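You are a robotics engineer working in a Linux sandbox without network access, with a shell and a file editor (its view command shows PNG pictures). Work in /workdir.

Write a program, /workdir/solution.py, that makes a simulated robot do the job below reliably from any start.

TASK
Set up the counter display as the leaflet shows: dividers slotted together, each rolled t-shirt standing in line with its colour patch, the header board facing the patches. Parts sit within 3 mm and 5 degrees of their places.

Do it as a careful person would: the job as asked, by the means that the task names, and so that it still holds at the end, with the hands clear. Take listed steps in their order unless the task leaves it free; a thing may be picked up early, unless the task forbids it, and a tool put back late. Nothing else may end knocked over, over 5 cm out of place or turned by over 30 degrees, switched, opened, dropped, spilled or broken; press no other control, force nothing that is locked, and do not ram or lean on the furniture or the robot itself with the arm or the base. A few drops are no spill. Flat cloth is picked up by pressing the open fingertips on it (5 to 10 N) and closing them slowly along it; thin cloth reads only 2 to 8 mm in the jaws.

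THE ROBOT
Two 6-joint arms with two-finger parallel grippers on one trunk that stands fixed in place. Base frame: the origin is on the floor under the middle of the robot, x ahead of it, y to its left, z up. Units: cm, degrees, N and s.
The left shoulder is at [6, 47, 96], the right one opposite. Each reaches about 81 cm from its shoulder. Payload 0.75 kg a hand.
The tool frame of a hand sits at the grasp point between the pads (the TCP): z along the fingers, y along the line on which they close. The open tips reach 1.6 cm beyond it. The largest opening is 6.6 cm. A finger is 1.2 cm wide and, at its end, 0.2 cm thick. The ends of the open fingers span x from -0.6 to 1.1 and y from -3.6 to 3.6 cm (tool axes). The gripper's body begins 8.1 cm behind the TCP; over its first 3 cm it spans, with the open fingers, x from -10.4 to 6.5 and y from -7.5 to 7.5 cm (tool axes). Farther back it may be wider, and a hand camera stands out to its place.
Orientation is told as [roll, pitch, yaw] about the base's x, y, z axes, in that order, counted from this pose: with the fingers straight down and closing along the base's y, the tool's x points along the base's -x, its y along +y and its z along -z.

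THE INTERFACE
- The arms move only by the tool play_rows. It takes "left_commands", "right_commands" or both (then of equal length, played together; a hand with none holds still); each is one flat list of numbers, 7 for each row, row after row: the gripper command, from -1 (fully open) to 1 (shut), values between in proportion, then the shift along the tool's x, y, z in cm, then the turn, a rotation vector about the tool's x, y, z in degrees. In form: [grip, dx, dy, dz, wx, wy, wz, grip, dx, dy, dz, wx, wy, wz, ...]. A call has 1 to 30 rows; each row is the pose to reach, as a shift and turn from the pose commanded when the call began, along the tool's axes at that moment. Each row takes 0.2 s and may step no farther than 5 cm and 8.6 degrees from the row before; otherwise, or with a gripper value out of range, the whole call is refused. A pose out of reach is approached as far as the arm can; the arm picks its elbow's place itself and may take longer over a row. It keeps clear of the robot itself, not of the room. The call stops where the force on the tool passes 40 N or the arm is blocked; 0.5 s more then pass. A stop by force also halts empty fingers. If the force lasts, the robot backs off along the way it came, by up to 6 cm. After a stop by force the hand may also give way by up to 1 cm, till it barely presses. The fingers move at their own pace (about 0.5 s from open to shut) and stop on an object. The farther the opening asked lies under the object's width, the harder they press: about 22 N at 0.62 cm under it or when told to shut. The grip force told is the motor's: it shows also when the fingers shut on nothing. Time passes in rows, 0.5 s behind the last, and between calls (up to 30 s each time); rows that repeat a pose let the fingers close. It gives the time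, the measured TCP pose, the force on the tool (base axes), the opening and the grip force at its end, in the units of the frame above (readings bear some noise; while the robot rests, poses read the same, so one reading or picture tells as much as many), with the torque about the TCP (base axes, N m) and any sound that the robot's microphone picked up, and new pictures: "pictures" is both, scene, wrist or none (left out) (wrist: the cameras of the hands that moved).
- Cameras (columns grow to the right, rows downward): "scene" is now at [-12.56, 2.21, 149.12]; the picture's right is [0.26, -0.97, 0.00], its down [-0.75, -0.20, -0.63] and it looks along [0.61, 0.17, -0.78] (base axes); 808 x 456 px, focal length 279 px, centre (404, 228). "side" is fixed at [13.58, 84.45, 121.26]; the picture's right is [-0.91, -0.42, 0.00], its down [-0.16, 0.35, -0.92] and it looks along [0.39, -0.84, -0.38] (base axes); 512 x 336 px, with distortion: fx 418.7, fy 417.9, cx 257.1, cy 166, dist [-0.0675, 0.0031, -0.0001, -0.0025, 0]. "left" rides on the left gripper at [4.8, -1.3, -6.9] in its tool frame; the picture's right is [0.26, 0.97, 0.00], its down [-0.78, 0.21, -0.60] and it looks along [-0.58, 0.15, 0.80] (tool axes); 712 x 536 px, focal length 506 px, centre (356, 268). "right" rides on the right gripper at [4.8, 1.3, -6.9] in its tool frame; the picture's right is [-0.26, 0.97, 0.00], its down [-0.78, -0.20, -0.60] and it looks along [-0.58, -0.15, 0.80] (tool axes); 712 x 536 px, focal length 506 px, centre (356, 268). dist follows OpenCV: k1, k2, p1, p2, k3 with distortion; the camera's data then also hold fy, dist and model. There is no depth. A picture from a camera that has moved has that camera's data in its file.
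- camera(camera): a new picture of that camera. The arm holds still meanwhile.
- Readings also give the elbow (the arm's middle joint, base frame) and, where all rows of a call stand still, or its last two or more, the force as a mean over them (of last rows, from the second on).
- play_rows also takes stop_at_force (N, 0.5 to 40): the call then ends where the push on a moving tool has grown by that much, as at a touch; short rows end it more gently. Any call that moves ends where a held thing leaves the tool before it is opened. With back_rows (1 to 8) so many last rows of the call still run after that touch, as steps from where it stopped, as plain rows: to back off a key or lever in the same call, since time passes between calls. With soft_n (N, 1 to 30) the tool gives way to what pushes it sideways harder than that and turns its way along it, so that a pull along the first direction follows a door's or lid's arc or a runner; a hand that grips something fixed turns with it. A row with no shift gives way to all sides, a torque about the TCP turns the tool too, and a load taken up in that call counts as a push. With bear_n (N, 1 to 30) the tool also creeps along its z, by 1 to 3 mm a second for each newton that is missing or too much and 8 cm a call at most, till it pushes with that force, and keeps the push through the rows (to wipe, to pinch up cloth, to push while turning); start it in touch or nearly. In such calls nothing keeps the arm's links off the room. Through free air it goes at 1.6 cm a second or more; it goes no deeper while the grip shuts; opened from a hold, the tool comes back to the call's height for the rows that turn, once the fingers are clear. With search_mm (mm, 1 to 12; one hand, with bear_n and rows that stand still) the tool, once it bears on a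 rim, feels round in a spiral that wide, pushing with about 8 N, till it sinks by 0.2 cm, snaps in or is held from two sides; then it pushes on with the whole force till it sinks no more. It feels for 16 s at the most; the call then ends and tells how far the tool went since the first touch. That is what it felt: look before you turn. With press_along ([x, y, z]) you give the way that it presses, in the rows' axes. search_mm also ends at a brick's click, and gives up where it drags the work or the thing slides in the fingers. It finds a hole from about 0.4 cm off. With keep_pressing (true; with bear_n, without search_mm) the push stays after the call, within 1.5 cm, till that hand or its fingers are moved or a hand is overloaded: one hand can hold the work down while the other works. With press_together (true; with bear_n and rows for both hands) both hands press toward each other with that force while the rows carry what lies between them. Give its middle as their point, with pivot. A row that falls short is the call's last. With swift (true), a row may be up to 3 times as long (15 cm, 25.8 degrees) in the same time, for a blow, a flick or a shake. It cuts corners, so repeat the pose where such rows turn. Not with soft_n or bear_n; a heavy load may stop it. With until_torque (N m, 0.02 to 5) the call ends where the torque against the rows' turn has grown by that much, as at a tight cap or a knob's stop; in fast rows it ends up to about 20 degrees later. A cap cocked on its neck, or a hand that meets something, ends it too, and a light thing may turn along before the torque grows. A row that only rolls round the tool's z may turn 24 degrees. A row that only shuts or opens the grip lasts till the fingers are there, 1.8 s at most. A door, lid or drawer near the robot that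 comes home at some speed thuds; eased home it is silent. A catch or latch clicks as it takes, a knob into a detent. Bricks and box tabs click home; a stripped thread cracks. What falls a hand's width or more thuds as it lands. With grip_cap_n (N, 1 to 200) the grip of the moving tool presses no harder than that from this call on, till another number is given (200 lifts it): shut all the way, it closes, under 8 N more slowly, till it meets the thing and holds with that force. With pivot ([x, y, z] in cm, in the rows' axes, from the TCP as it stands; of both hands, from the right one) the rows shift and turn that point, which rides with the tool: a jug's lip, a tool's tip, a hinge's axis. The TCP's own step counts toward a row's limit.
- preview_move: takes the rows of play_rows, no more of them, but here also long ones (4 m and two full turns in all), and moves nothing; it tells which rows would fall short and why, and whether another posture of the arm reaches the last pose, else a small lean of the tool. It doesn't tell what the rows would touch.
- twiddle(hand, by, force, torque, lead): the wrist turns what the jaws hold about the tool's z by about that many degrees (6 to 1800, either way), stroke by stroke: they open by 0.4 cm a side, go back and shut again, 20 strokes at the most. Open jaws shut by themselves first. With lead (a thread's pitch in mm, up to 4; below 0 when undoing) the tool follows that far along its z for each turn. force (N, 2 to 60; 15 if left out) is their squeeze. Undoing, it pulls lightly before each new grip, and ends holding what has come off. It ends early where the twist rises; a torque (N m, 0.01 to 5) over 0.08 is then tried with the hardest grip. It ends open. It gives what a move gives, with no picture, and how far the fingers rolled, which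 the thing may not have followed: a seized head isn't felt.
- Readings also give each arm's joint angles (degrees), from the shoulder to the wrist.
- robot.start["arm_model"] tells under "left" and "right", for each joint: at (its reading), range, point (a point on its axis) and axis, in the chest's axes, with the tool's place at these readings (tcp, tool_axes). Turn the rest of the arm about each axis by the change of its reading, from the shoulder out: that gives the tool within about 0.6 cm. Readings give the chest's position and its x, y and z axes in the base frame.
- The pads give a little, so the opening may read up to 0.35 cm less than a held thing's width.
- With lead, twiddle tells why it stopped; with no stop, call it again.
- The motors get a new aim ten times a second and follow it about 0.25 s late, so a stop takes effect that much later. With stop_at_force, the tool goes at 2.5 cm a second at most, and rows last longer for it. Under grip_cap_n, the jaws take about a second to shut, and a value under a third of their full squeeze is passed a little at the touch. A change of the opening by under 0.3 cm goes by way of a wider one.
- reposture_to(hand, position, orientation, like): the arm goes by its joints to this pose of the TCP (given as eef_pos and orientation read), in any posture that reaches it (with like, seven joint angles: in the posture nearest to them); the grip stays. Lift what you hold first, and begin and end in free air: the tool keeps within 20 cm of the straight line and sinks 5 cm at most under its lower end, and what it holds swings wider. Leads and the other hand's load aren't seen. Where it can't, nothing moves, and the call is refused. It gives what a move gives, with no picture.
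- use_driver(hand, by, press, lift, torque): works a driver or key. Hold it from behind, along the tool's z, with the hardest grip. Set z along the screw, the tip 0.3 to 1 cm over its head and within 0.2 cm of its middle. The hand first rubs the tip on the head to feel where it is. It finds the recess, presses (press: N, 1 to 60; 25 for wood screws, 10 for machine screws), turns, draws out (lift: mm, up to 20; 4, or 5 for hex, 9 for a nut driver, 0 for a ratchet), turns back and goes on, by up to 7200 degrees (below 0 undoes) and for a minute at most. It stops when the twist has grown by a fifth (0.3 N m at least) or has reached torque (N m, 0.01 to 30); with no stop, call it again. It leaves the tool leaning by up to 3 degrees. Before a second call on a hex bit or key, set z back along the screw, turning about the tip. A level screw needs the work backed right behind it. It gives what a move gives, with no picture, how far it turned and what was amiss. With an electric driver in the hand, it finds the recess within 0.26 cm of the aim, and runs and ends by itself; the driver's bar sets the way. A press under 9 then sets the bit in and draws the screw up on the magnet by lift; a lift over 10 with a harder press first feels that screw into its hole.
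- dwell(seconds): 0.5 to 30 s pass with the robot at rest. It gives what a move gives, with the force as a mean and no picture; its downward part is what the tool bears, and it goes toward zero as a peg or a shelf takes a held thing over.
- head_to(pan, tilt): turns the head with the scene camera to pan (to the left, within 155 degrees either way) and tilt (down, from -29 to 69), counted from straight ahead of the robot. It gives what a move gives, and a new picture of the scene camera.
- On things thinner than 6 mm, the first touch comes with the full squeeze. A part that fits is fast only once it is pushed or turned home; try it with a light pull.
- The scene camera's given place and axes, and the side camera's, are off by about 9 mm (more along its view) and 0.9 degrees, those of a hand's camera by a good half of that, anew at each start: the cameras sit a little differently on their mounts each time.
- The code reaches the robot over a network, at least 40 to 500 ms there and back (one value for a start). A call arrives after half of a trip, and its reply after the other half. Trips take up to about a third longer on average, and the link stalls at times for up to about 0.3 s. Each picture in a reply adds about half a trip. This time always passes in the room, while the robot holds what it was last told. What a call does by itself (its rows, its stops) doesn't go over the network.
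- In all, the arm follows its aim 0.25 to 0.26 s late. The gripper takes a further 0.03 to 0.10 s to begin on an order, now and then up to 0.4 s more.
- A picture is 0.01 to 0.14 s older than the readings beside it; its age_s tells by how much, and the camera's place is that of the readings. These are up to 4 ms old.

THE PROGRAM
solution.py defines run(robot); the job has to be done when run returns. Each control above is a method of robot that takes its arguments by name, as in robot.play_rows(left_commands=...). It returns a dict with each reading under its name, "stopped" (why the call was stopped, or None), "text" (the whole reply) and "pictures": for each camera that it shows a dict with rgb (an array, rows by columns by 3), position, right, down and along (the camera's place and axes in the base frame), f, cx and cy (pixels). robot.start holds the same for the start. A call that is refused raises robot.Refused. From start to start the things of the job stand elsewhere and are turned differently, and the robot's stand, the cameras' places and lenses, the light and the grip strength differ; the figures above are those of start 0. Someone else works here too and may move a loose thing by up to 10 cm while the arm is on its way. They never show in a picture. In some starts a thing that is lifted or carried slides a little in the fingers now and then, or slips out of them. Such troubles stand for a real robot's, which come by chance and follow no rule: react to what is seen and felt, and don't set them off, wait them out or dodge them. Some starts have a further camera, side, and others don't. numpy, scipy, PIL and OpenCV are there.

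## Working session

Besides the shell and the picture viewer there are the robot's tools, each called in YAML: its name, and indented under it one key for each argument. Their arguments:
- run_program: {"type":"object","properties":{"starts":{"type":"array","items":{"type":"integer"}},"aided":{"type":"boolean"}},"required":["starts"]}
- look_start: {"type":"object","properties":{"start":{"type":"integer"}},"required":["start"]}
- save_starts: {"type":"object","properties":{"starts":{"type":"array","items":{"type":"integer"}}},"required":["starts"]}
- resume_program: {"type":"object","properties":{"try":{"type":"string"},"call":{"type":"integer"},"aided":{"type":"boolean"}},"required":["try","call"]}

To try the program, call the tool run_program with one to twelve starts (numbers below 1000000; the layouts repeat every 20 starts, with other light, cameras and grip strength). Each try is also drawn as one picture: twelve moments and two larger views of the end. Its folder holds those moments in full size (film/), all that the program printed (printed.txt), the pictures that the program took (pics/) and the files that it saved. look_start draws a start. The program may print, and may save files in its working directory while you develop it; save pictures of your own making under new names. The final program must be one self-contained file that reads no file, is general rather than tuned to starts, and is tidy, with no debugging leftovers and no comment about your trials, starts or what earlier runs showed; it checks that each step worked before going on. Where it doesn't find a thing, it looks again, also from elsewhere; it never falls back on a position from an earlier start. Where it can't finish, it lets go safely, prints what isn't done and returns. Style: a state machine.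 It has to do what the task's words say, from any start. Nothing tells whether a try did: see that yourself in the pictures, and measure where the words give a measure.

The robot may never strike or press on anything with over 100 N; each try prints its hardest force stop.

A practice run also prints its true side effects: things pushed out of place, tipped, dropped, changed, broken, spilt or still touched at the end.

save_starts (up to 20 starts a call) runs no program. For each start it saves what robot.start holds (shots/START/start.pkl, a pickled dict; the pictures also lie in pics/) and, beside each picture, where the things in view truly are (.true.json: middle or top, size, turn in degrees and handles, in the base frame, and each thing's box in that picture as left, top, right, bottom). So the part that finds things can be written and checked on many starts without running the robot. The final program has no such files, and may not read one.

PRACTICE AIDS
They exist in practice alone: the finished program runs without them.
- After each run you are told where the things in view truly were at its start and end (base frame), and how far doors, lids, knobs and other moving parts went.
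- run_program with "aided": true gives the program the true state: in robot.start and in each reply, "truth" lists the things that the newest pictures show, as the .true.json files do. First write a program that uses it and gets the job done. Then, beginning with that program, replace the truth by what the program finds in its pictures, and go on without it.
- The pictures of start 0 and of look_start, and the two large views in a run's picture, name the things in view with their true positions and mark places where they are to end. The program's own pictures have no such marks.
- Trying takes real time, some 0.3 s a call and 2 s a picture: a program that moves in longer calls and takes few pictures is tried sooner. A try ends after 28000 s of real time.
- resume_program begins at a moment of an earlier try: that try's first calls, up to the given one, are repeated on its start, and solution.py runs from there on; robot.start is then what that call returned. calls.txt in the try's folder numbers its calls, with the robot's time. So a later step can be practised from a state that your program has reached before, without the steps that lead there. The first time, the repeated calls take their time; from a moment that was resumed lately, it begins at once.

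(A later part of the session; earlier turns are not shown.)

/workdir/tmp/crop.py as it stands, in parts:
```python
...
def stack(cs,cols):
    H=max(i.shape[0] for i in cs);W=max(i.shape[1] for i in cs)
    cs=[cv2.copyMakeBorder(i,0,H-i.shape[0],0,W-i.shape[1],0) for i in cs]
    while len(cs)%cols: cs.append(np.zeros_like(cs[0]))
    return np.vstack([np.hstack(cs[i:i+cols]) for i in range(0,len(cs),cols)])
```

View /workdir/tmp/m.png

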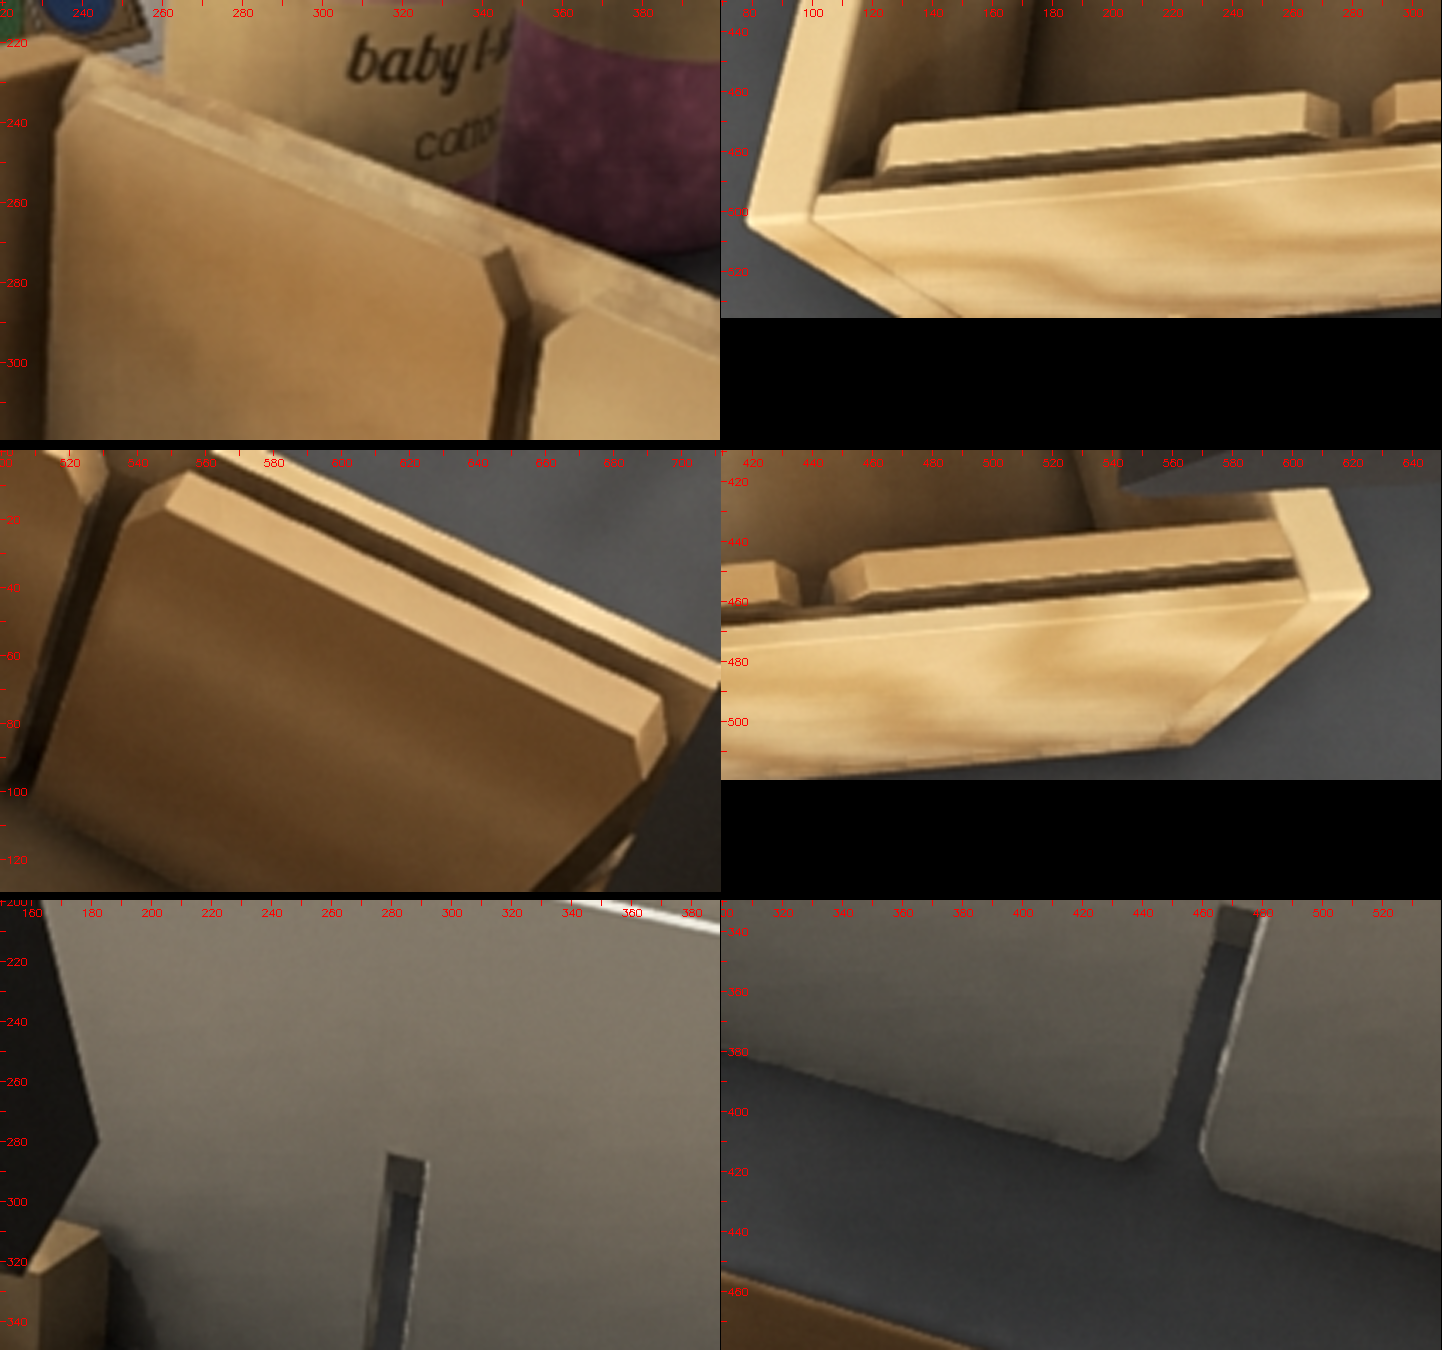

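View /workdir/tmp/m2.png

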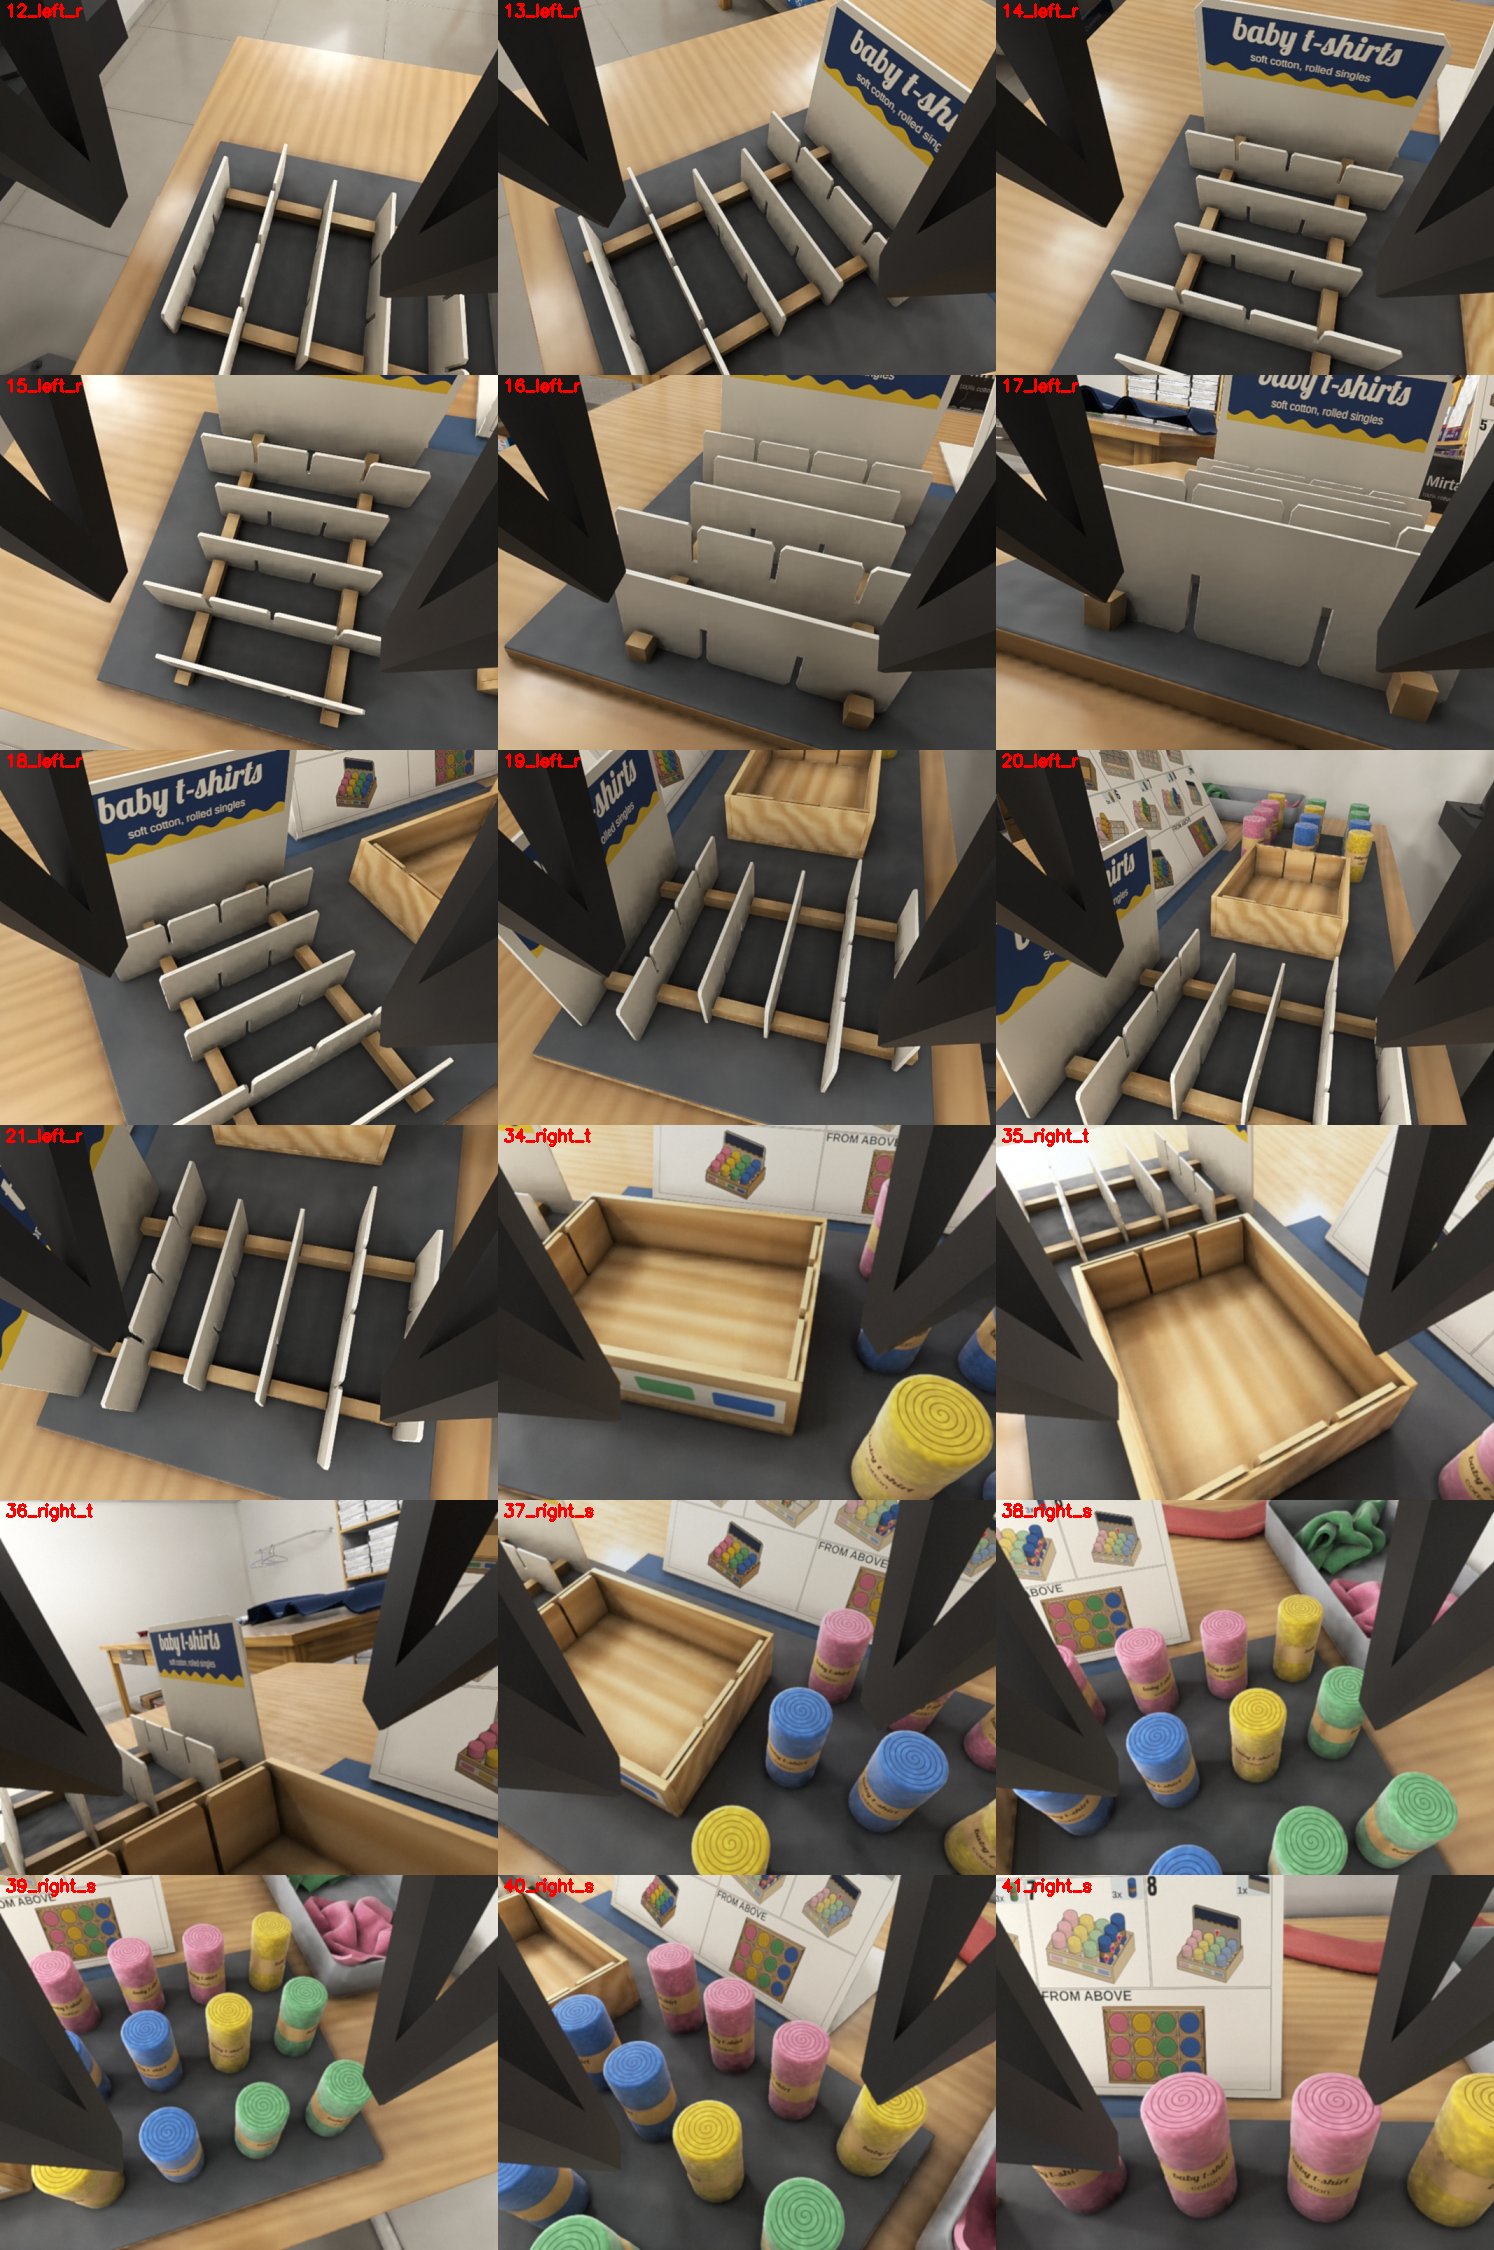

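```bash
cd /workdir; mkdir -p dev; cat > dev/core0.py <<'E'
import numpy as np, cv2
from scipy.spatial.transform import Rotation as Rot
def pose(p=(0,0,0),R=None):
    T=np.eye(4); T[:3,3]=p
    if R is not None: T[:3,:3]=R
    return T
def inv(T):
    return pose(-T[:3,:3].T@T[:3,3],T[:3,:3].T)
def rz(a): return Rot.from_euler('z',a,degrees=True).as_matrix()
def apply(T,P): return np.asarray(P)@T[:3,:3].T+T[:3,3]
def nudge(T,d):
    return pose(T[:3,3]+d[:3],Rot.from_rotvec(d[3:]).as_matrix()@T[:3,:3])
def gap(A,B):
    return np.r_[A[:3,3]-B[:3,3],Rot.from_matrix(A[:3,:3]@B[:3,:3].T).as_rotvec()]
class Shape:
    def __init__(s): s.edges=[]; s.solids=[]; s.n=None
    def lift(s,poly,axis,w):
        P=np.asarray(poly,float); Q=np.insert(P,axis,w,axis=1); return Q
    def prism(s,poly,axis,lo,hi,edges=True,solid=True,tag=''):
        P=np.asarray(poly,float)
        if np.sum(P[:,0]*np.roll(P[:,1],-1)-P[:,1]*np.roll(P[:,0],-1))<0: P=P[::-1]
        d=np.roll(P,-1,0)-P; n=s.lift(np.c_[d[:,1],-d[:,0]]/np.linalg.norm(d,axis=1)[:,None],axis,0)
        A,B=s.lift(P,axis,lo),s.lift(P,axis,hi); e=np.eye(3)[axis]
        if edges:
            for i in range(len(P)):
                j=(i+1)%len(P)
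                s.edges+= [(A[i],A[j],n[i],-e,tag),(B[i],B[j],n[i],e,tag),(A[j],B[j],n[i],n[j],tag)]
        if solid:
            s.solids.append(np.vstack([np.c_[n,(n*A).sum(1)],np.r_[-e,-lo],np.r_[e,hi]]))
    def box(s,x0,x1,y0,y1,z0,z1,**k): s.prism([(x0,y0),(x1,y0),(x1,y1),(x0,y1)],2,z0,z1,**k)
    def line(s,a,b,n1,n2=None,tag=''): s.edges.append((np.array(a,float),np.array(b,float),np.array(n1,float),np.array(n1 if n2 is None else n2,float),tag))
    def done(s,step=.4,n=None):
        if n is None: n=[int(np.linalg.norm(e[1]-e[0])/step) for e in s.edges]
        s.n=n; P=[];Tn=[];N1=[];N2=[];I=[]
        for i,((a,b,n1,n2,tag),k) in enumerate(zip(s.edges,n)):
            for t in (np.arange(k)+.5)/max(k,1):
                P.append(a+(b-a)*t);Tn.append((b-a)/np.linalg.norm(b-a));N1.append(n1);N2.append(n2);I.append(i)
        s.P,s.Tn,s.N1,s.N2,s.I=map(np.array,(P,Tn,N1,N2,I)); return s
    def samples(s,eye):
        v=eye-s.P; v/=np.linalg.norm(v,axis=1)[:,None]
        ok=np.maximum((v*s.N1).sum(1),(v*s.N2).sum(1))>0.03
        return s.P[ok],s.Tn[ok],np.nonzero(ok)[0]
    def hides(s,eye,Q):
        hid=np.zeros(len(Q),bool); D=Q-eye; L=np.linalg.norm(D,axis=1)
        for pl in s.solids:
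            a=pl[:,3]-.01-pl[:,:3]@eye; b=D@pl[:,:3].T
            with np.errstate(divide='ignore',invalid='ignore'): t=a/b
            t0=np.where(b<0,t,0).max(1); t1=np.where(b>=0,t,1).min(1)
            hid|=(t0<np.minimum(t1,1))
        return hid
def board(L,H,notches,up,c=.3,nw=.38,nd=2.8,nc=.3,ct=.3,th=.3):
    s=Shape(); h=L/2
    edge=[(-h,c if not up else ct),(-h+(c if not up else ct),0)]
    for y in notches: edge+=[(y-nw/2-nc,0),(y-nw/2,nc),(y-nw/2,nd),(y+nw/2,nd),(y+nw/2,nc),(y+nw/2+nc,0)]
    k=c if not up else ct; m=ct if not up else c
    edge+=[(h-k,0),(h,k),(h,H-m),(h-m,H),(-h+m,H),(-h,H-m)]
    if up: edge=[(y,H-z) for y,z in edge]
    s.prism(edge,0,-th/2,th/2,solid=False)
    xs=[-h]+[y+k*nw/2 for y in notches for k in(-1,1)]+[h]
    for a,b in zip(xs[::2],xs[1::2]): s.box(-th/2,th/2,a,b,0,H,edges=False)
    if notches: s.box(-th/2,th/2,-h,h,*((0,H-nd) if up else (nd,H)),edges=False)
    return s
class Cyl:
    def __init__(s,r=2.2,h=9.,b=.3): s.r,s.h,s.b=r,h,b; s.sol=Shape(); a=np.arange(16)*np.pi/8; s.sol.prism(np.c_[np.cos(a),np.sin(a)]*(r-.1),2,.1,h-.1,edges=False)
    def hides(s,eye,Q): return s.sol.hides(eye,Q)
    def samples(s,eye):
        r,h,b=s.r,s.h,s.b; P=[];T=[]
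        d=np.hypot(*eye[:2]); az=np.arctan2(eye[1],eye[0])
        if d>r:
            for k in(-1,1):
                a=az+k*np.arccos(r/d)
                for z in np.arange(.6,h-.5,.4): P.append((r*np.cos(a),r*np.sin(a),z));T.append((0,0,1))
        for a in np.arange(36)*np.pi/18:
            u=np.array([np.cos(a),np.sin(a),0])
            for z,sg in((b,-1),(h-b,1)):
                c=u*(r-b)+[0,0,z]; v=eye-c; vr,vz=v@u,v[2]*sg
                if vr*vz<0:
                    n=(abs(vz)*u+[0,0,sg*abs(vr)])/np.hypot(vr,vz)
                    P.append(c+b*n);T.append((-u[1],u[0],0))
        return np.array(P),np.array(T,float),np.arange(len(P))
class View:
    def __init__(s,pic):
        s.rgb=pic['rgb']; s.f=pic['f']; s.c=np.array([pic['cx'],pic['cy']])-.5
        R=Rot.from_matrix(np.c_[pic['right'],pic['down'],pic['along']]).as_matrix()
        s.T=pose(pic['position'],R); s.T0=s.T.copy()
        s.im=cv2.GaussianBlur(s.rgb.astype(np.float32),(0,0),.7); s.mask=None
    def proj(s,P):
        Q=apply(inv(s.T),P); return Q[:,:2]/Q[:,2:]*s.f+s.c,Q[:,2]
    def ray(s,u):
        d=s.T[:3,:3]@np.r_[(np.array(u)-s.c)/s.f,1]; return d/np.linalg.norm(d)
def visible(v,bodies,which=None,margin=4):
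    out=[]; eye=v.T[:3,3]
    for k,(sh,T) in enumerate(bodies):
        if which is not None and k not in which: continue
        P,Tn,idx=sh.samples(apply(inv(T),eye))
        if not len(P): continue
        W=apply(T,P); u,z=v.proj(W); H,Wd=v.rgb.shape[:2]
        ok=(z>1)&(u[:,0]>margin)&(u[:,0]<Wd-1-margin)&(u[:,1]>margin)&(u[:,1]<H-1-margin)
        if v.mask is not None:
            ui=np.clip(np.round(u),0,[Wd-1,H-1]).astype(int); ok&=~v.mask[ui[:,1],ui[:,0]]
        W,Tn,idx,u=W[ok],Tn[ok],idx[ok],u[ok]
        ok=np.ones(len(W),bool)
        for s2,T2 in bodies:
            if ok.any(): Ti=inv(T2); ok[ok]&=~s2.hides(apply(Ti,eye),apply(Ti,W[ok]))
        W,Tn,idx,u=W[ok],Tn[ok]@T[:3,:3].T,idx[ok],u[ok]
        t=v.proj(W+.01*Tn)[0]-u; t/=np.linalg.norm(t,axis=1)[:,None]+1e-12
        out.append((np.full(len(W),k),idx,W,u,np.c_[-t[:,1],t[:,0]]))
    return [np.concatenate(x) for x in zip(*out)]
def candidates(v,u,n,r,K=5):
    o=np.arange(-r-2,r+3,1.); t=np.c_[n[:,1],-n[:,0]]; prof=0
    for a in(-2,-1,0,1,2):
        X=(u[:,None]+o[None,:,None]*n[:,None]+a*t[:,None]).astype(np.float32)
        prof=prof+cv2.remap(v.im,X[...,0],X[...,1],cv2.INTER_CUBIC,borderMode=cv2.BORDER_REPLICATE)/5
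    g=np.linalg.norm(prof[:,2:]-prof[:,:-2],axis=2)/2
    a,b,c=g[:,:-2],g[:,1:-1],g[:,2:]
    pk=np.where((b>a)&(b>=c),b,0); d=o[2:-2]+np.clip(.5*(a-c)/np.minimum(a-2*b+c,-1e-6),-.5,.5)
    j=np.argsort(-pk,1)[:,:K]; pk=np.take_along_axis(pk,j,1)
    return np.take_along_axis(d,j,1),pk**2/(pk**2+6**2)
def jac(v,W,n):
    Q=apply(inv(v.T),W); g=np.c_[n,-(n*Q[:,:2]).sum(1)/Q[:,2]]*(v.f/Q[:,2:])
    return g@v.T[:3,:3].T
def em(J,D,Wt,info,mu,starts,sig):
    X=starts.copy()
    for s in sig:
        e=D[None]-(X@J.T)[:,:,None]; p=Wt[None]*np.exp(-.5*(e/s)**2); L=p.sum(2)+.15
        w=p.sum(2)/L/s**2*.25; r=(p*e).sum(2)/L/s**2*.25
        H=np.einsum('sn,ni,nj->sij',w,J,J,optimize=True)+info
        X=X+np.linalg.solve(H,(r@J-(X-mu)@info)[:,:,None])[:,:,0]
    sc=.25*np.log(L).sum(1)-.5*(((X-mu)@info)*(X-mu)).sum(1); b=np.argmax(sc)
    return X[b],H[b],(p.sum(2)/L)[b],((p*e).sum(2)/(p.sum(2)+1e-9))[b]
def coarse(v,bodies,R=70,rolls=(-6,-4,-2,0,2,4,6)):
    k,idx,W,u,n=visible(v,bodies,margin=-30)
    im=cv2.resize(cv2.GaussianBlur(v.im,(0,0),1.),None,fx=.5,fy=.5,interpolation=cv2.INTER_AREA)
    gx=cv2.Sobel(im,cv2.CV_32F,1,0)/8; gy=cv2.Sobel(im,cv2.CV_32F,0,1)/8
    maps=[];r=R//2;pad=r+60
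    mag=np.linalg.norm(np.concatenate([gx,gy],2),axis=2)
    for b in range(12):
        a=b*np.pi/12; g=np.linalg.norm(gx*np.cos(a)+gy*np.sin(a),axis=2)
        m=(g/(mag+1e-3))**8*g/(g+8)
        if v.mask is not None: m*=~v.mask[::2,::2]
        m=cv2.GaussianBlur(m,(0,0),1.2); maps.append(np.pad(m,pad))
    best=(-1,)
    for ro in rolls:
        a=np.radians(ro); M=np.array([[np.cos(a),-np.sin(a)],[np.sin(a),np.cos(a)]])
        U=np.round(((u-v.c)@M.T+v.c)/2).astype(int)+pad; B=np.round((np.arctan2(n[:,1],n[:,0])+a)/(np.pi/12)).astype(int)%12
        acc=np.zeros((2*r+1,2*r+1),np.float32)
        for (x,y),b in zip(U,B): acc+=maps[b][y-r:y+r+1,x-r:x+r+1]
        y,x=np.unravel_index(acc.argmax(),acc.shape)
        if acc.max()>best[0]: best=(acc.max(),a,(x-r)*2,(y-r)*2)
    _,a,dx,dy=best
    v.T[:3,:3]=v.T[:3,:3]@Rot.from_rotvec([dy/v.f,-dx/v.f,0]).as_matrix()@Rot.from_rotvec([0,0,-a]).as_matrix()
    return best[0]/len(u)
def fit_cam(v,bodies,sp=1.,sr=3.,sched=((20,(8,6,5,4,3,2,2,1.5),24),(8,(3,2,2,1.5,1,1),12),(3,(1,1,.7,.7),1),(3,(.7,.7,.7),1))):
    rng=np.random.default_rng(0); Tp=v.T.copy()
    info=np.diag(1/np.r_[[sp]*3,[np.radians(sr)]*3]**2)
    for r,sig,S in sched:
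        k,idx,W,u,n=visible(v,bodies); D,Wt=candidates(v,u,n,r); g=jac(v,W,n)
        J=-np.c_[g,np.cross(W-v.T[:3,3],g)]
        C=np.linalg.inv(J.T@J/len(J)/(r/6)**2+info); st=rng.multivariate_normal(np.zeros(6),C,S); st[0]=0
        x,H,w,e=em(J,D,Wt,info,gap(Tp,v.T),st,sig); v.T=nudge(v.T,x)
    return (w>.5).mean(),np.sqrt((w*e*e).sum()/w.sum()),len(w)
def draw(v,bodies,s=2):
    k,idx,W,u,n=visible(v,bodies)
    im=cv2.resize(v.rgb[:,:,::-1].copy(),None,fx=s,fy=s,interpolation=cv2.INTER_CUBIC)
    for p in u: cv2.circle(im,tuple(np.round(((p+.5)*s-.5)*16).astype(int)),14,(0,0,255),-1,cv2.LINE_AA,4)
    return cv2.rotate(im,cv2.ROTATE_180)
E
cat > dev/t1.py <<'E'
import sys,pickle,time; sys.path[:0]=['dev','tmp']
from core0 import *; from crop import *
L=pickle.load(open('runs/004_start2/log.pkl','rb'))
S=[];last=None
for e in L:
    if e[0]=='play': last=e[4]
    else: S.append((e[1],e[3]['pictures'][e[1]],last))
def rack():
    lo=board(21.6,5.6,[-5.2,0,5.2],True).done(); sh=board(15.5,5.6,[-2.6,2.6],False).done(); he=board(21.6,16.5,[],False,ct=.8).done()
    return [(s,pose([x,33,75.2])) for s,x in ((sh,38.5),(lo,43.7),(sh,48.9),(sh,54.1),(lo,59.3),(he,64.5))]
if __name__=='__main__':
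    B=rack(); ims=[]
    for i in range(12,22):
        v=View(S[i][1]); t=time.time(); c=coarse(v,B); q=fit_cam(v,B); d=gap(v.T,v.T0)
        print(i,round(c,2),np.round(q,2),np.round(d[:3],2),np.round(np.degrees(d[3:]),2),'cam',np.round(v.T0[:3,:3].T@d[:3],2),np.round(np.degrees(v.T0[:3,:3].T@d[3:]),2),round(time.time()-t,2))
        ims.append(draw(v,B,1))
    cv2.imwrite('tmp/m.png',stack([ims[k] for k in (1,4,5,7)],2))
E
python3 dev/t1.py
```

```text
12 0.44 [7.80e-01 4.30e-01 9.03e+02] [-0.11  0.64 -0.63] [-2.28 -0.15  0.61] cam [-0.05  0.15  0.89] [ 2.24  0.72 -0.26] 0.27
13 0.45 [8.400e-01 3.900e-01 1.039e+03] [ 0.28  0.34 -0.67] [-1.72  0.13  0.56] cam [-0.06 -0.05  0.8 ] [ 1.54 -0.27 -0.91] 0.38
14 0.43 [9.2e-01 3.8e-01 9.9e+02] [ 0.45 -0.21 -0.75] [-0.97 -0.14  0.7 ] cam [-0.31 -0.14  0.83] [ 0.11 -0.37 -1.14] 0.31
15 0.48 [8.900e-01 4.600e-01 1.055e+03] [ 0.14 -0.15 -1.02] [-0.98 -0.4   0.63] cam [-0.25 -0.29  0.96] [-0.11 -0.72 -1.  ] 0.32
16 0.44 [8.40e-01 4.60e-01 7.49e+02] [ 0.55 -0.25 -0.55] [-1.12  0.11  1.03] cam [-0.35 -0.14  0.73] [ 0.33  0.15 -1.48] 0.27
17 0.39 [8.5e-01 3.9e-01 6.0e+02] [ 0.33 -0.09 -0.32] [-0.6   1.9   1.21] cam [-0.1  -0.23  0.4 ] [ 1.76  1.37 -0.66] 0.24
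18 0.38 [8.30e-01 4.10e-01 9.76e+02] [ 0.26 -0.67 -0.84] [-0.41 -0.87  0.85] cam [-0.45 -0.07  1.  ] [-0.97  0.57 -0.63] 0.32
19 0.44 [8.300e-01 3.800e-01 1.174e+03] [-0.23 -0.5  -0.93] [-0.53 -1.71  0.68] cam [-0.35 -0.22  1.  ] [-0.95  1.62  0.37] 0.35
20 0.45 [8.000e-01 3.800e-01 1.055e+03] [-0.21 -0.65 -0.6 ] [-0.25 -1.72  1.22] cam [-0.3  -0.2   0.83] [-0.76  1.86  0.7 ] 0.25
21 0.42 [8.400e-01 3.900e-01 1.063e+03] [-0.26 -0.29 -1.2 ] [-0.87 -1.18  0.16] cam [-0.43 -0.14  1.19] [-1.11  0.97  0.05] 0.26
```

View /workdir/tmp/m.png

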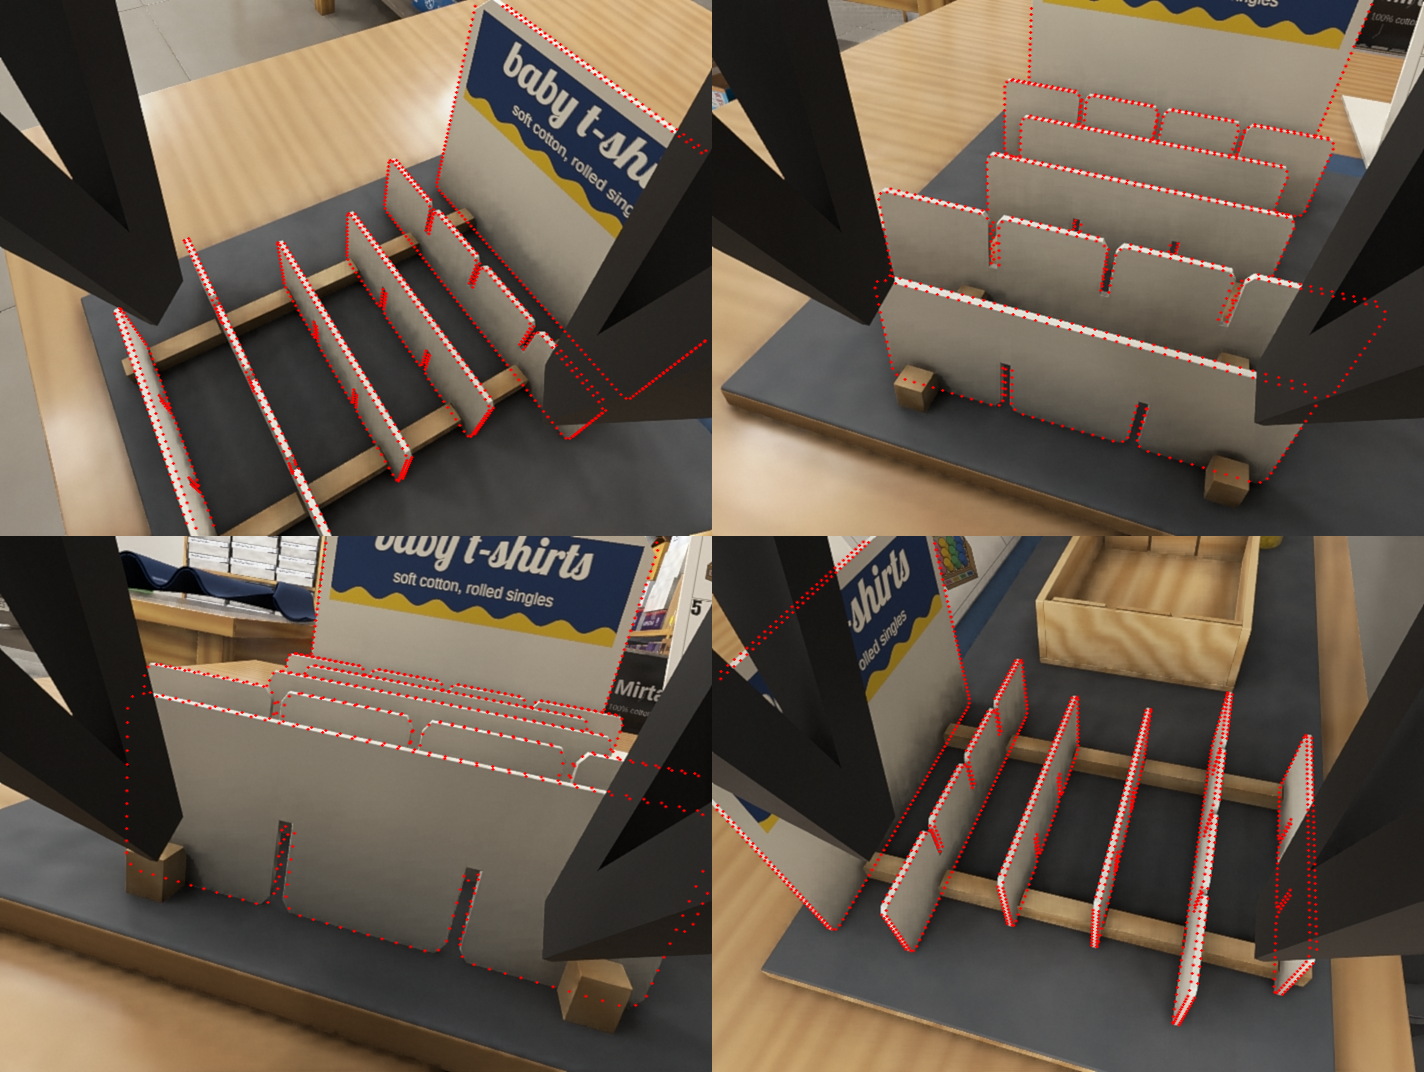

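```bash
cd /workdir; cat > dev/t2.py <<'E'
import sys,pickle,time; sys.path[:0]=['dev','tmp']
from t1 import *
B=rack()
v=View(S[20][1]); coarse(v,B); fit_cam(v,B)
w=View(S[19][1]); coarse(w,B); fit_cam(w,B)
def hit(v,x,y,z):
    d=v.ray((711-x,535-y)); return v.T[:3,3]+d*(z-v.T[2,3])/d[2]
a=hit(w,1040-712,660-536,75.2); b=hit(w,1233-712,690-536,75.2); print(a,b,np.linalg.norm(a-b))
for z in (81,81.5,82): print(z,hit(w,1036-712,600-536,z),hit(w,1251-712,629-536,z))
for z in (81.5,):
    for p in ((1241,843),(1349,853),(1211,900),(1347,920)): print(hit(v,(p[0]-996)/.7,(p[1]-750)/.7,z))
E
python3 dev/t2.py
```

```text
[60.26774995 15.0087007  75.2       ] [42.71471311 15.01078433 75.2       ] 17.553036953867807
81 [60.33864146 14.69684468 81.        ] [42.71488635 14.7434803  81.        ]
81.5 [60.04359085 15.50965716 81.5       ] [42.80244015 15.55528034 81.5       ]
82 [59.74854023 16.32246964 82.        ] [42.88999395 16.36708039 82.        ]
[62.00103818 -6.11472557 81.5       ]
[43.01528811 -9.34797393 81.5       ]
[59.72569929 16.59690274 81.5       ]
[42.92678205 15.41659466 81.5       ]
```

```bash
cd /workdir; cat > dev/t3.py <<'E'
import sys,pickle,time; sys.path[:0]=['dev','tmp']
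from t1 import *
P0=dict(hx=8.75,hy=11.45,H=6.0,tf=.6,tb=.6,ts=.6,fl=.4,pt=.5,g1=-2.95,g2=2.5,gw=.38,gb=.4,pc=.3,ch=.3,pH=6.0,
  pw=2.0,pz0=2.2,pz1=3.8,pp=5.3,lw=10.6,lz0=1.4,lz1=4.6,
  np_l=5.3,np_s=2.65,nw=.38,nd=2.85,nc=.3,c=.3,ct=.3,hc=.8,th=.3,Ll=21.6,Ls=15.5,Hd=5.6,by=6.2,bw=.6,bh=1.2)
def tray(p):
    g=type('P',(),p); s=Shape()
    s.box(-g.hx,-g.hx+g.tf,-g.hy,g.hy,0,g.H,edges=False); s.box(g.hx-g.tb,g.hx,-g.hy,g.hy,0,g.H,edges=False)
    s.box(-g.hx,g.hx,-g.hy,g.hy,0,g.fl,edges=False)
    X,Y,Z=np.eye(3); xf,xb=-g.hx+g.tf,g.hx-g.tb; yi=g.hy-g.ts-g.pt
    for x,n in((-g.hx,-X),(g.hx,X)):
        s.line((x,-g.hy,g.H),(x,g.hy,g.H),n,Z,'top'); s.line((x,-g.hy,0),(x,g.hy,0),n,n,'foot')
    for x,n in((xf,X),(xb,-X)):
        s.line((x,-g.hy+g.ts,g.H),(x,g.hy-g.ts,g.H),n,Z,'rim'); s.line((x,-yi,g.fl),(x,yi,g.fl),n,n,'floor')
    for k in(-1,1):
        s.prism([(k*g.hy,0),(k*g.hy,g.H),(k*(g.hy-g.ts+g.ch),g.H),(k*(g.hy-g.ts),g.H-g.ch),(k*(g.hy-g.ts),0)],0,xf,xb,edges=False)
        s.line((-g.hx,k*g.hy,g.H),(g.hx,k*g.hy,g.H),k*Y,Z,'top'); s.line((-g.hx,k*g.hy,0),(g.hx,k*g.hy,0),k*Y,k*Y,'foot')
        s.line((xf,k*(g.hy-g.ts+g.ch),g.H),(xb,k*(g.hy-g.ts+g.ch),g.H),Z,Z,'bevel')
        for x,n in((-g.hx,-X),(g.hx,X)): s.line((x,k*g.hy,0),(x,k*g.hy,g.H),n,k*Y,'corner')
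        xs=[xf,g.g1-g.gw/2,g.g1+g.gw/2,g.g2-g.gw/2,g.g2+g.gw/2,xb-g.gb]
        for i,(a,b) in enumerate(zip(xs[::2],xs[1::2])):
            c0=g.pc if i else 1e-3
            s.prism([(a,g.fl),(b,g.fl),(b,g.pH-g.pc),(b-g.pc,g.pH),(a+c0,g.pH),(a,g.pH-c0)],1,*sorted((k*yi,k*(yi+g.pt))),edges=False)
            s.line((a+c0,k*yi,g.pH),(b-g.pc,k*yi,g.pH),Z,-k*Y,'padtop'); s.line((a+c0,k*(yi+g.pt),g.pH),(b-g.pc,k*(yi+g.pt),g.pH),Z,Z,'padback')
            s.line((b,k*yi,g.fl),(b,k*yi,g.pH-g.pc),X,-k*Y,'groove')
            if i: s.line((a,k*yi,g.fl),(a,k*yi,g.pH-g.pc),-X,-k*Y,'groove')
            s.line((b,k*yi,g.pH-g.pc),(b-g.pc,k*yi,g.pH),X+Z,-k*Y,'mouth'); s.line((b-g.pc,k*yi,g.pH),(b-g.pc,k*(yi+g.pt),g.pH),Z,Z,'mouth')
            if i: s.line((a,k*yi,g.pH-g.pc),(a+g.pc,k*yi,g.pH),Z-X,-k*Y,'mouth'); s.line((a+g.pc,k*yi,g.pH),(a+g.pc,k*(yi+g.pt),g.pH),Z,Z,'mouth')
    def rect(y0,y1,z0,z1,m,tag):
        x=-g.hx-.01
        for z in(z0,z1): s.line((x,y0+m,z),(x,y1-m,z),-X,-X,tag)
        for y in(y0,y1): s.line((x,y,z0+m),(x,y,z1-m),-X,-X,tag)
    for j in range(4): rect((j-1.5)*g.pp-g.pw,(j-1.5)*g.pp+g.pw,g.pz0,g.pz1,.2,'patch')
    rect(-g.lw,g.lw,g.lz0,g.lz1,0,'label')
    return s
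def shapes(p,ns=None):
    g=type('P',(),p); k=dict(c=g.c,nw=g.nw,nd=g.nd,nc=g.nc,th=g.th)
    bars=Shape()
    for y in(-g.by,g.by): bars.box(37.3,65,33+y-g.bw,33+y+g.bw,75.2,75.2+g.bh,edges=False)
    bars.line((0,0,0),(1,0,0),(0,0,1))
    o=[tray(p),board(g.Ll,g.Hd,[-g.np_l,0,g.np_l],True,ct=g.ct,**k),board(g.Ls,g.Hd,[-g.np_s,g.np_s],False,ct=g.ct,**k),board(g.Ll,16.5,[],False,ct=g.hc,**k),bars]
    return [s.done(.2,None if ns is None else ns[i]) for i,s in enumerate(o)]
def world(sh,Tt):
    B=[(sh[0],Tt)]+[(sh[s],pose([x,33,75.2])) for s,x in ((2,38.5),(1,43.7),(2,48.9),(2,54.1),(1,59.3),(3,64.5))]+[(sh[4],np.eye(4))]
    cy=Cyl()
    return B+[(cy,pose([x,y,75.2])) for x in(41.5,51.5,61.5) for y in(-13.5,-21.3,-29.1,-36.9)]
def fmask(views):
    g=np.max([cv2.GaussianBlur(v.rgb,(0,0),1.5).max(2) for v in views],0)
    return cv2.dilate((g<105).astype(np.uint8),np.ones((9,9)))>0
if __name__=='__main__':
    sh=shapes(P0); Tt=pose([51.5,3.55,75.2]); B=world(sh,Tt)
    ids=[2,3,4,5,6,7,8,9,10,11,12,13,14,15,16,17,18,19,20,21,34,35,37,38,39,40,33,23]
    V={i:View(S[i][1]) for i in ids}
    for c in('left','right'):
        m=fmask([V[i] for i in ids if S[i][0]==c])
        for i in ids:
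            if S[i][0]==c: V[i].mask=m
    for i,v in V.items():
        c=coarse(v,B); q=fit_cam(v,B); d=gap(v.T,v.T0)
        print(i,round(c,2),np.round(q,2).tolist(),np.round(d[:3],2),np.round(np.degrees(d[3:]),2))
    pickle.dump(V,open('tmp/V.pkl','wb'))
    cv2.imwrite('tmp/m.png',stack([draw(V[k],B,1) for k in (3,8,7,20)],2))
E
python3 dev/t3.py
```

```text
2 0.43 [0.7, 0.73, 1912.0] [-0.02 -0.83 -1.03] [-1.04 -0.21  0.4 ]
3 0.44 [0.71, 0.71, 1852.0] [ 0.17 -1.32 -0.23] [-0.77  1.21  0.89]
4 0.39 [0.75, 0.71, 1897.0] [-0.03 -0.87 -0.56] [-0.73  0.11  1.  ]
5 0.38 [0.67, 0.74, 1663.0] [-0.06 -0.69 -0.83] [-1.06 -0.19  0.63]
6 0.37 [0.74, 0.66, 1019.0] [-0.13 -1.02 -0.6 ] [-0.68 -0.47  0.81]
7 0.34 [0.7, 0.67, 763.0] [ 0.   -1.08 -0.3 ] [-0.84 -0.35  1.68]
8 0.35 [0.69, 0.69, 1579.0] [-0.43 -0.58 -0.96] [-1.44 -0.99  0.57]
9 0.45 [0.84, 0.52, 1834.0] [-0.11  0.09 -0.95] [-1.64  0.41  0.35]
10 0.36 [0.66, 0.78, 1170.0] [-0.22  0.43 -0.54] [-3.34 -0.3   0.35]
11 0.29 [0.61, 0.57, 497.0] [ 0.47  0.19 -0.53] [-5.13  1.02  2.1 ]
12 0.51 [0.93, 0.33, 1467.0] [-0.11  0.54 -0.64] [-2.17 -0.12  0.54]
13 0.49 [0.95, 0.35, 1872.0] [ 0.28  0.34 -0.67] [-1.73  0.13  0.57]
14 0.43 [0.97, 0.34, 2021.0] [ 0.46 -0.14 -0.73] [-1.08 -0.11  0.64]
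15 0.48 [0.96, 0.41, 2071.0] [ 0.16 -0.08 -0.99] [-1.1  -0.36  0.59]
16 0.47 [0.98, 0.39, 1390.0] [ 0.56 -0.29 -0.55] [-1.11  0.11  1.07]
17 0.43 [0.96, 0.4, 1101.0] [ 0.36 -0.17 -0.33] [-0.56  1.88  1.31]
18 0.41 [0.92, 0.46, 2277.0] [ 0.22 -0.67 -0.88] [-0.36 -0.98  0.85]
19 0.43 [0.89, 0.46, 2978.0] [-0.19 -0.38 -1.01] [-0.82 -1.67  0.61]
20 0.47 [0.88, 0.5, 3857.0] [-0.2  -0.67 -0.57] [-0.19 -1.7   1.19]
21 0.43 [0.94, 0.38, 2049.0] [-0.27 -0.36 -1.19] [-0.71 -1.19  0.17]
34 0.46 [0.66, 0.71, 1672.0] [-0.05 -0.46 -0.79] [ 0.76 -1.3  -1.87]
35 0.43 [0.66, 0.66, 3001.0] [-0.18 -0.13 -0.48] [ 0.43 -0.28 -2.49]
37 0.39 [0.64, 0.67, 1800.0] [ 0.04 -0.52 -0.57] [ 0.8  -0.75 -2.05]
38 0.36 [0.92, 0.36, 665.0] [ 0.2   0.12 -0.57] [-0.04 -1.17 -2.35]
39 0.42 [0.91, 0.39, 846.0] [ 0.12  0.16 -0.64] [-0.45 -1.18 -2.39]
40 0.33 [0.8, 0.54, 1256.0] [ 0.03  0.34 -0.45] [ 0.53 -0.38 -2.38]
33 0.48 [0.77, 0.71, 3001.0] [-0.05 -0.64 -0.97] [ 1.24 -1.02 -2.08]
23 0.51 [0.74, 0.74, 1874.0] [-0.11 -0.79 -0.89] [ 0.82 -1.79 -1.96]
```

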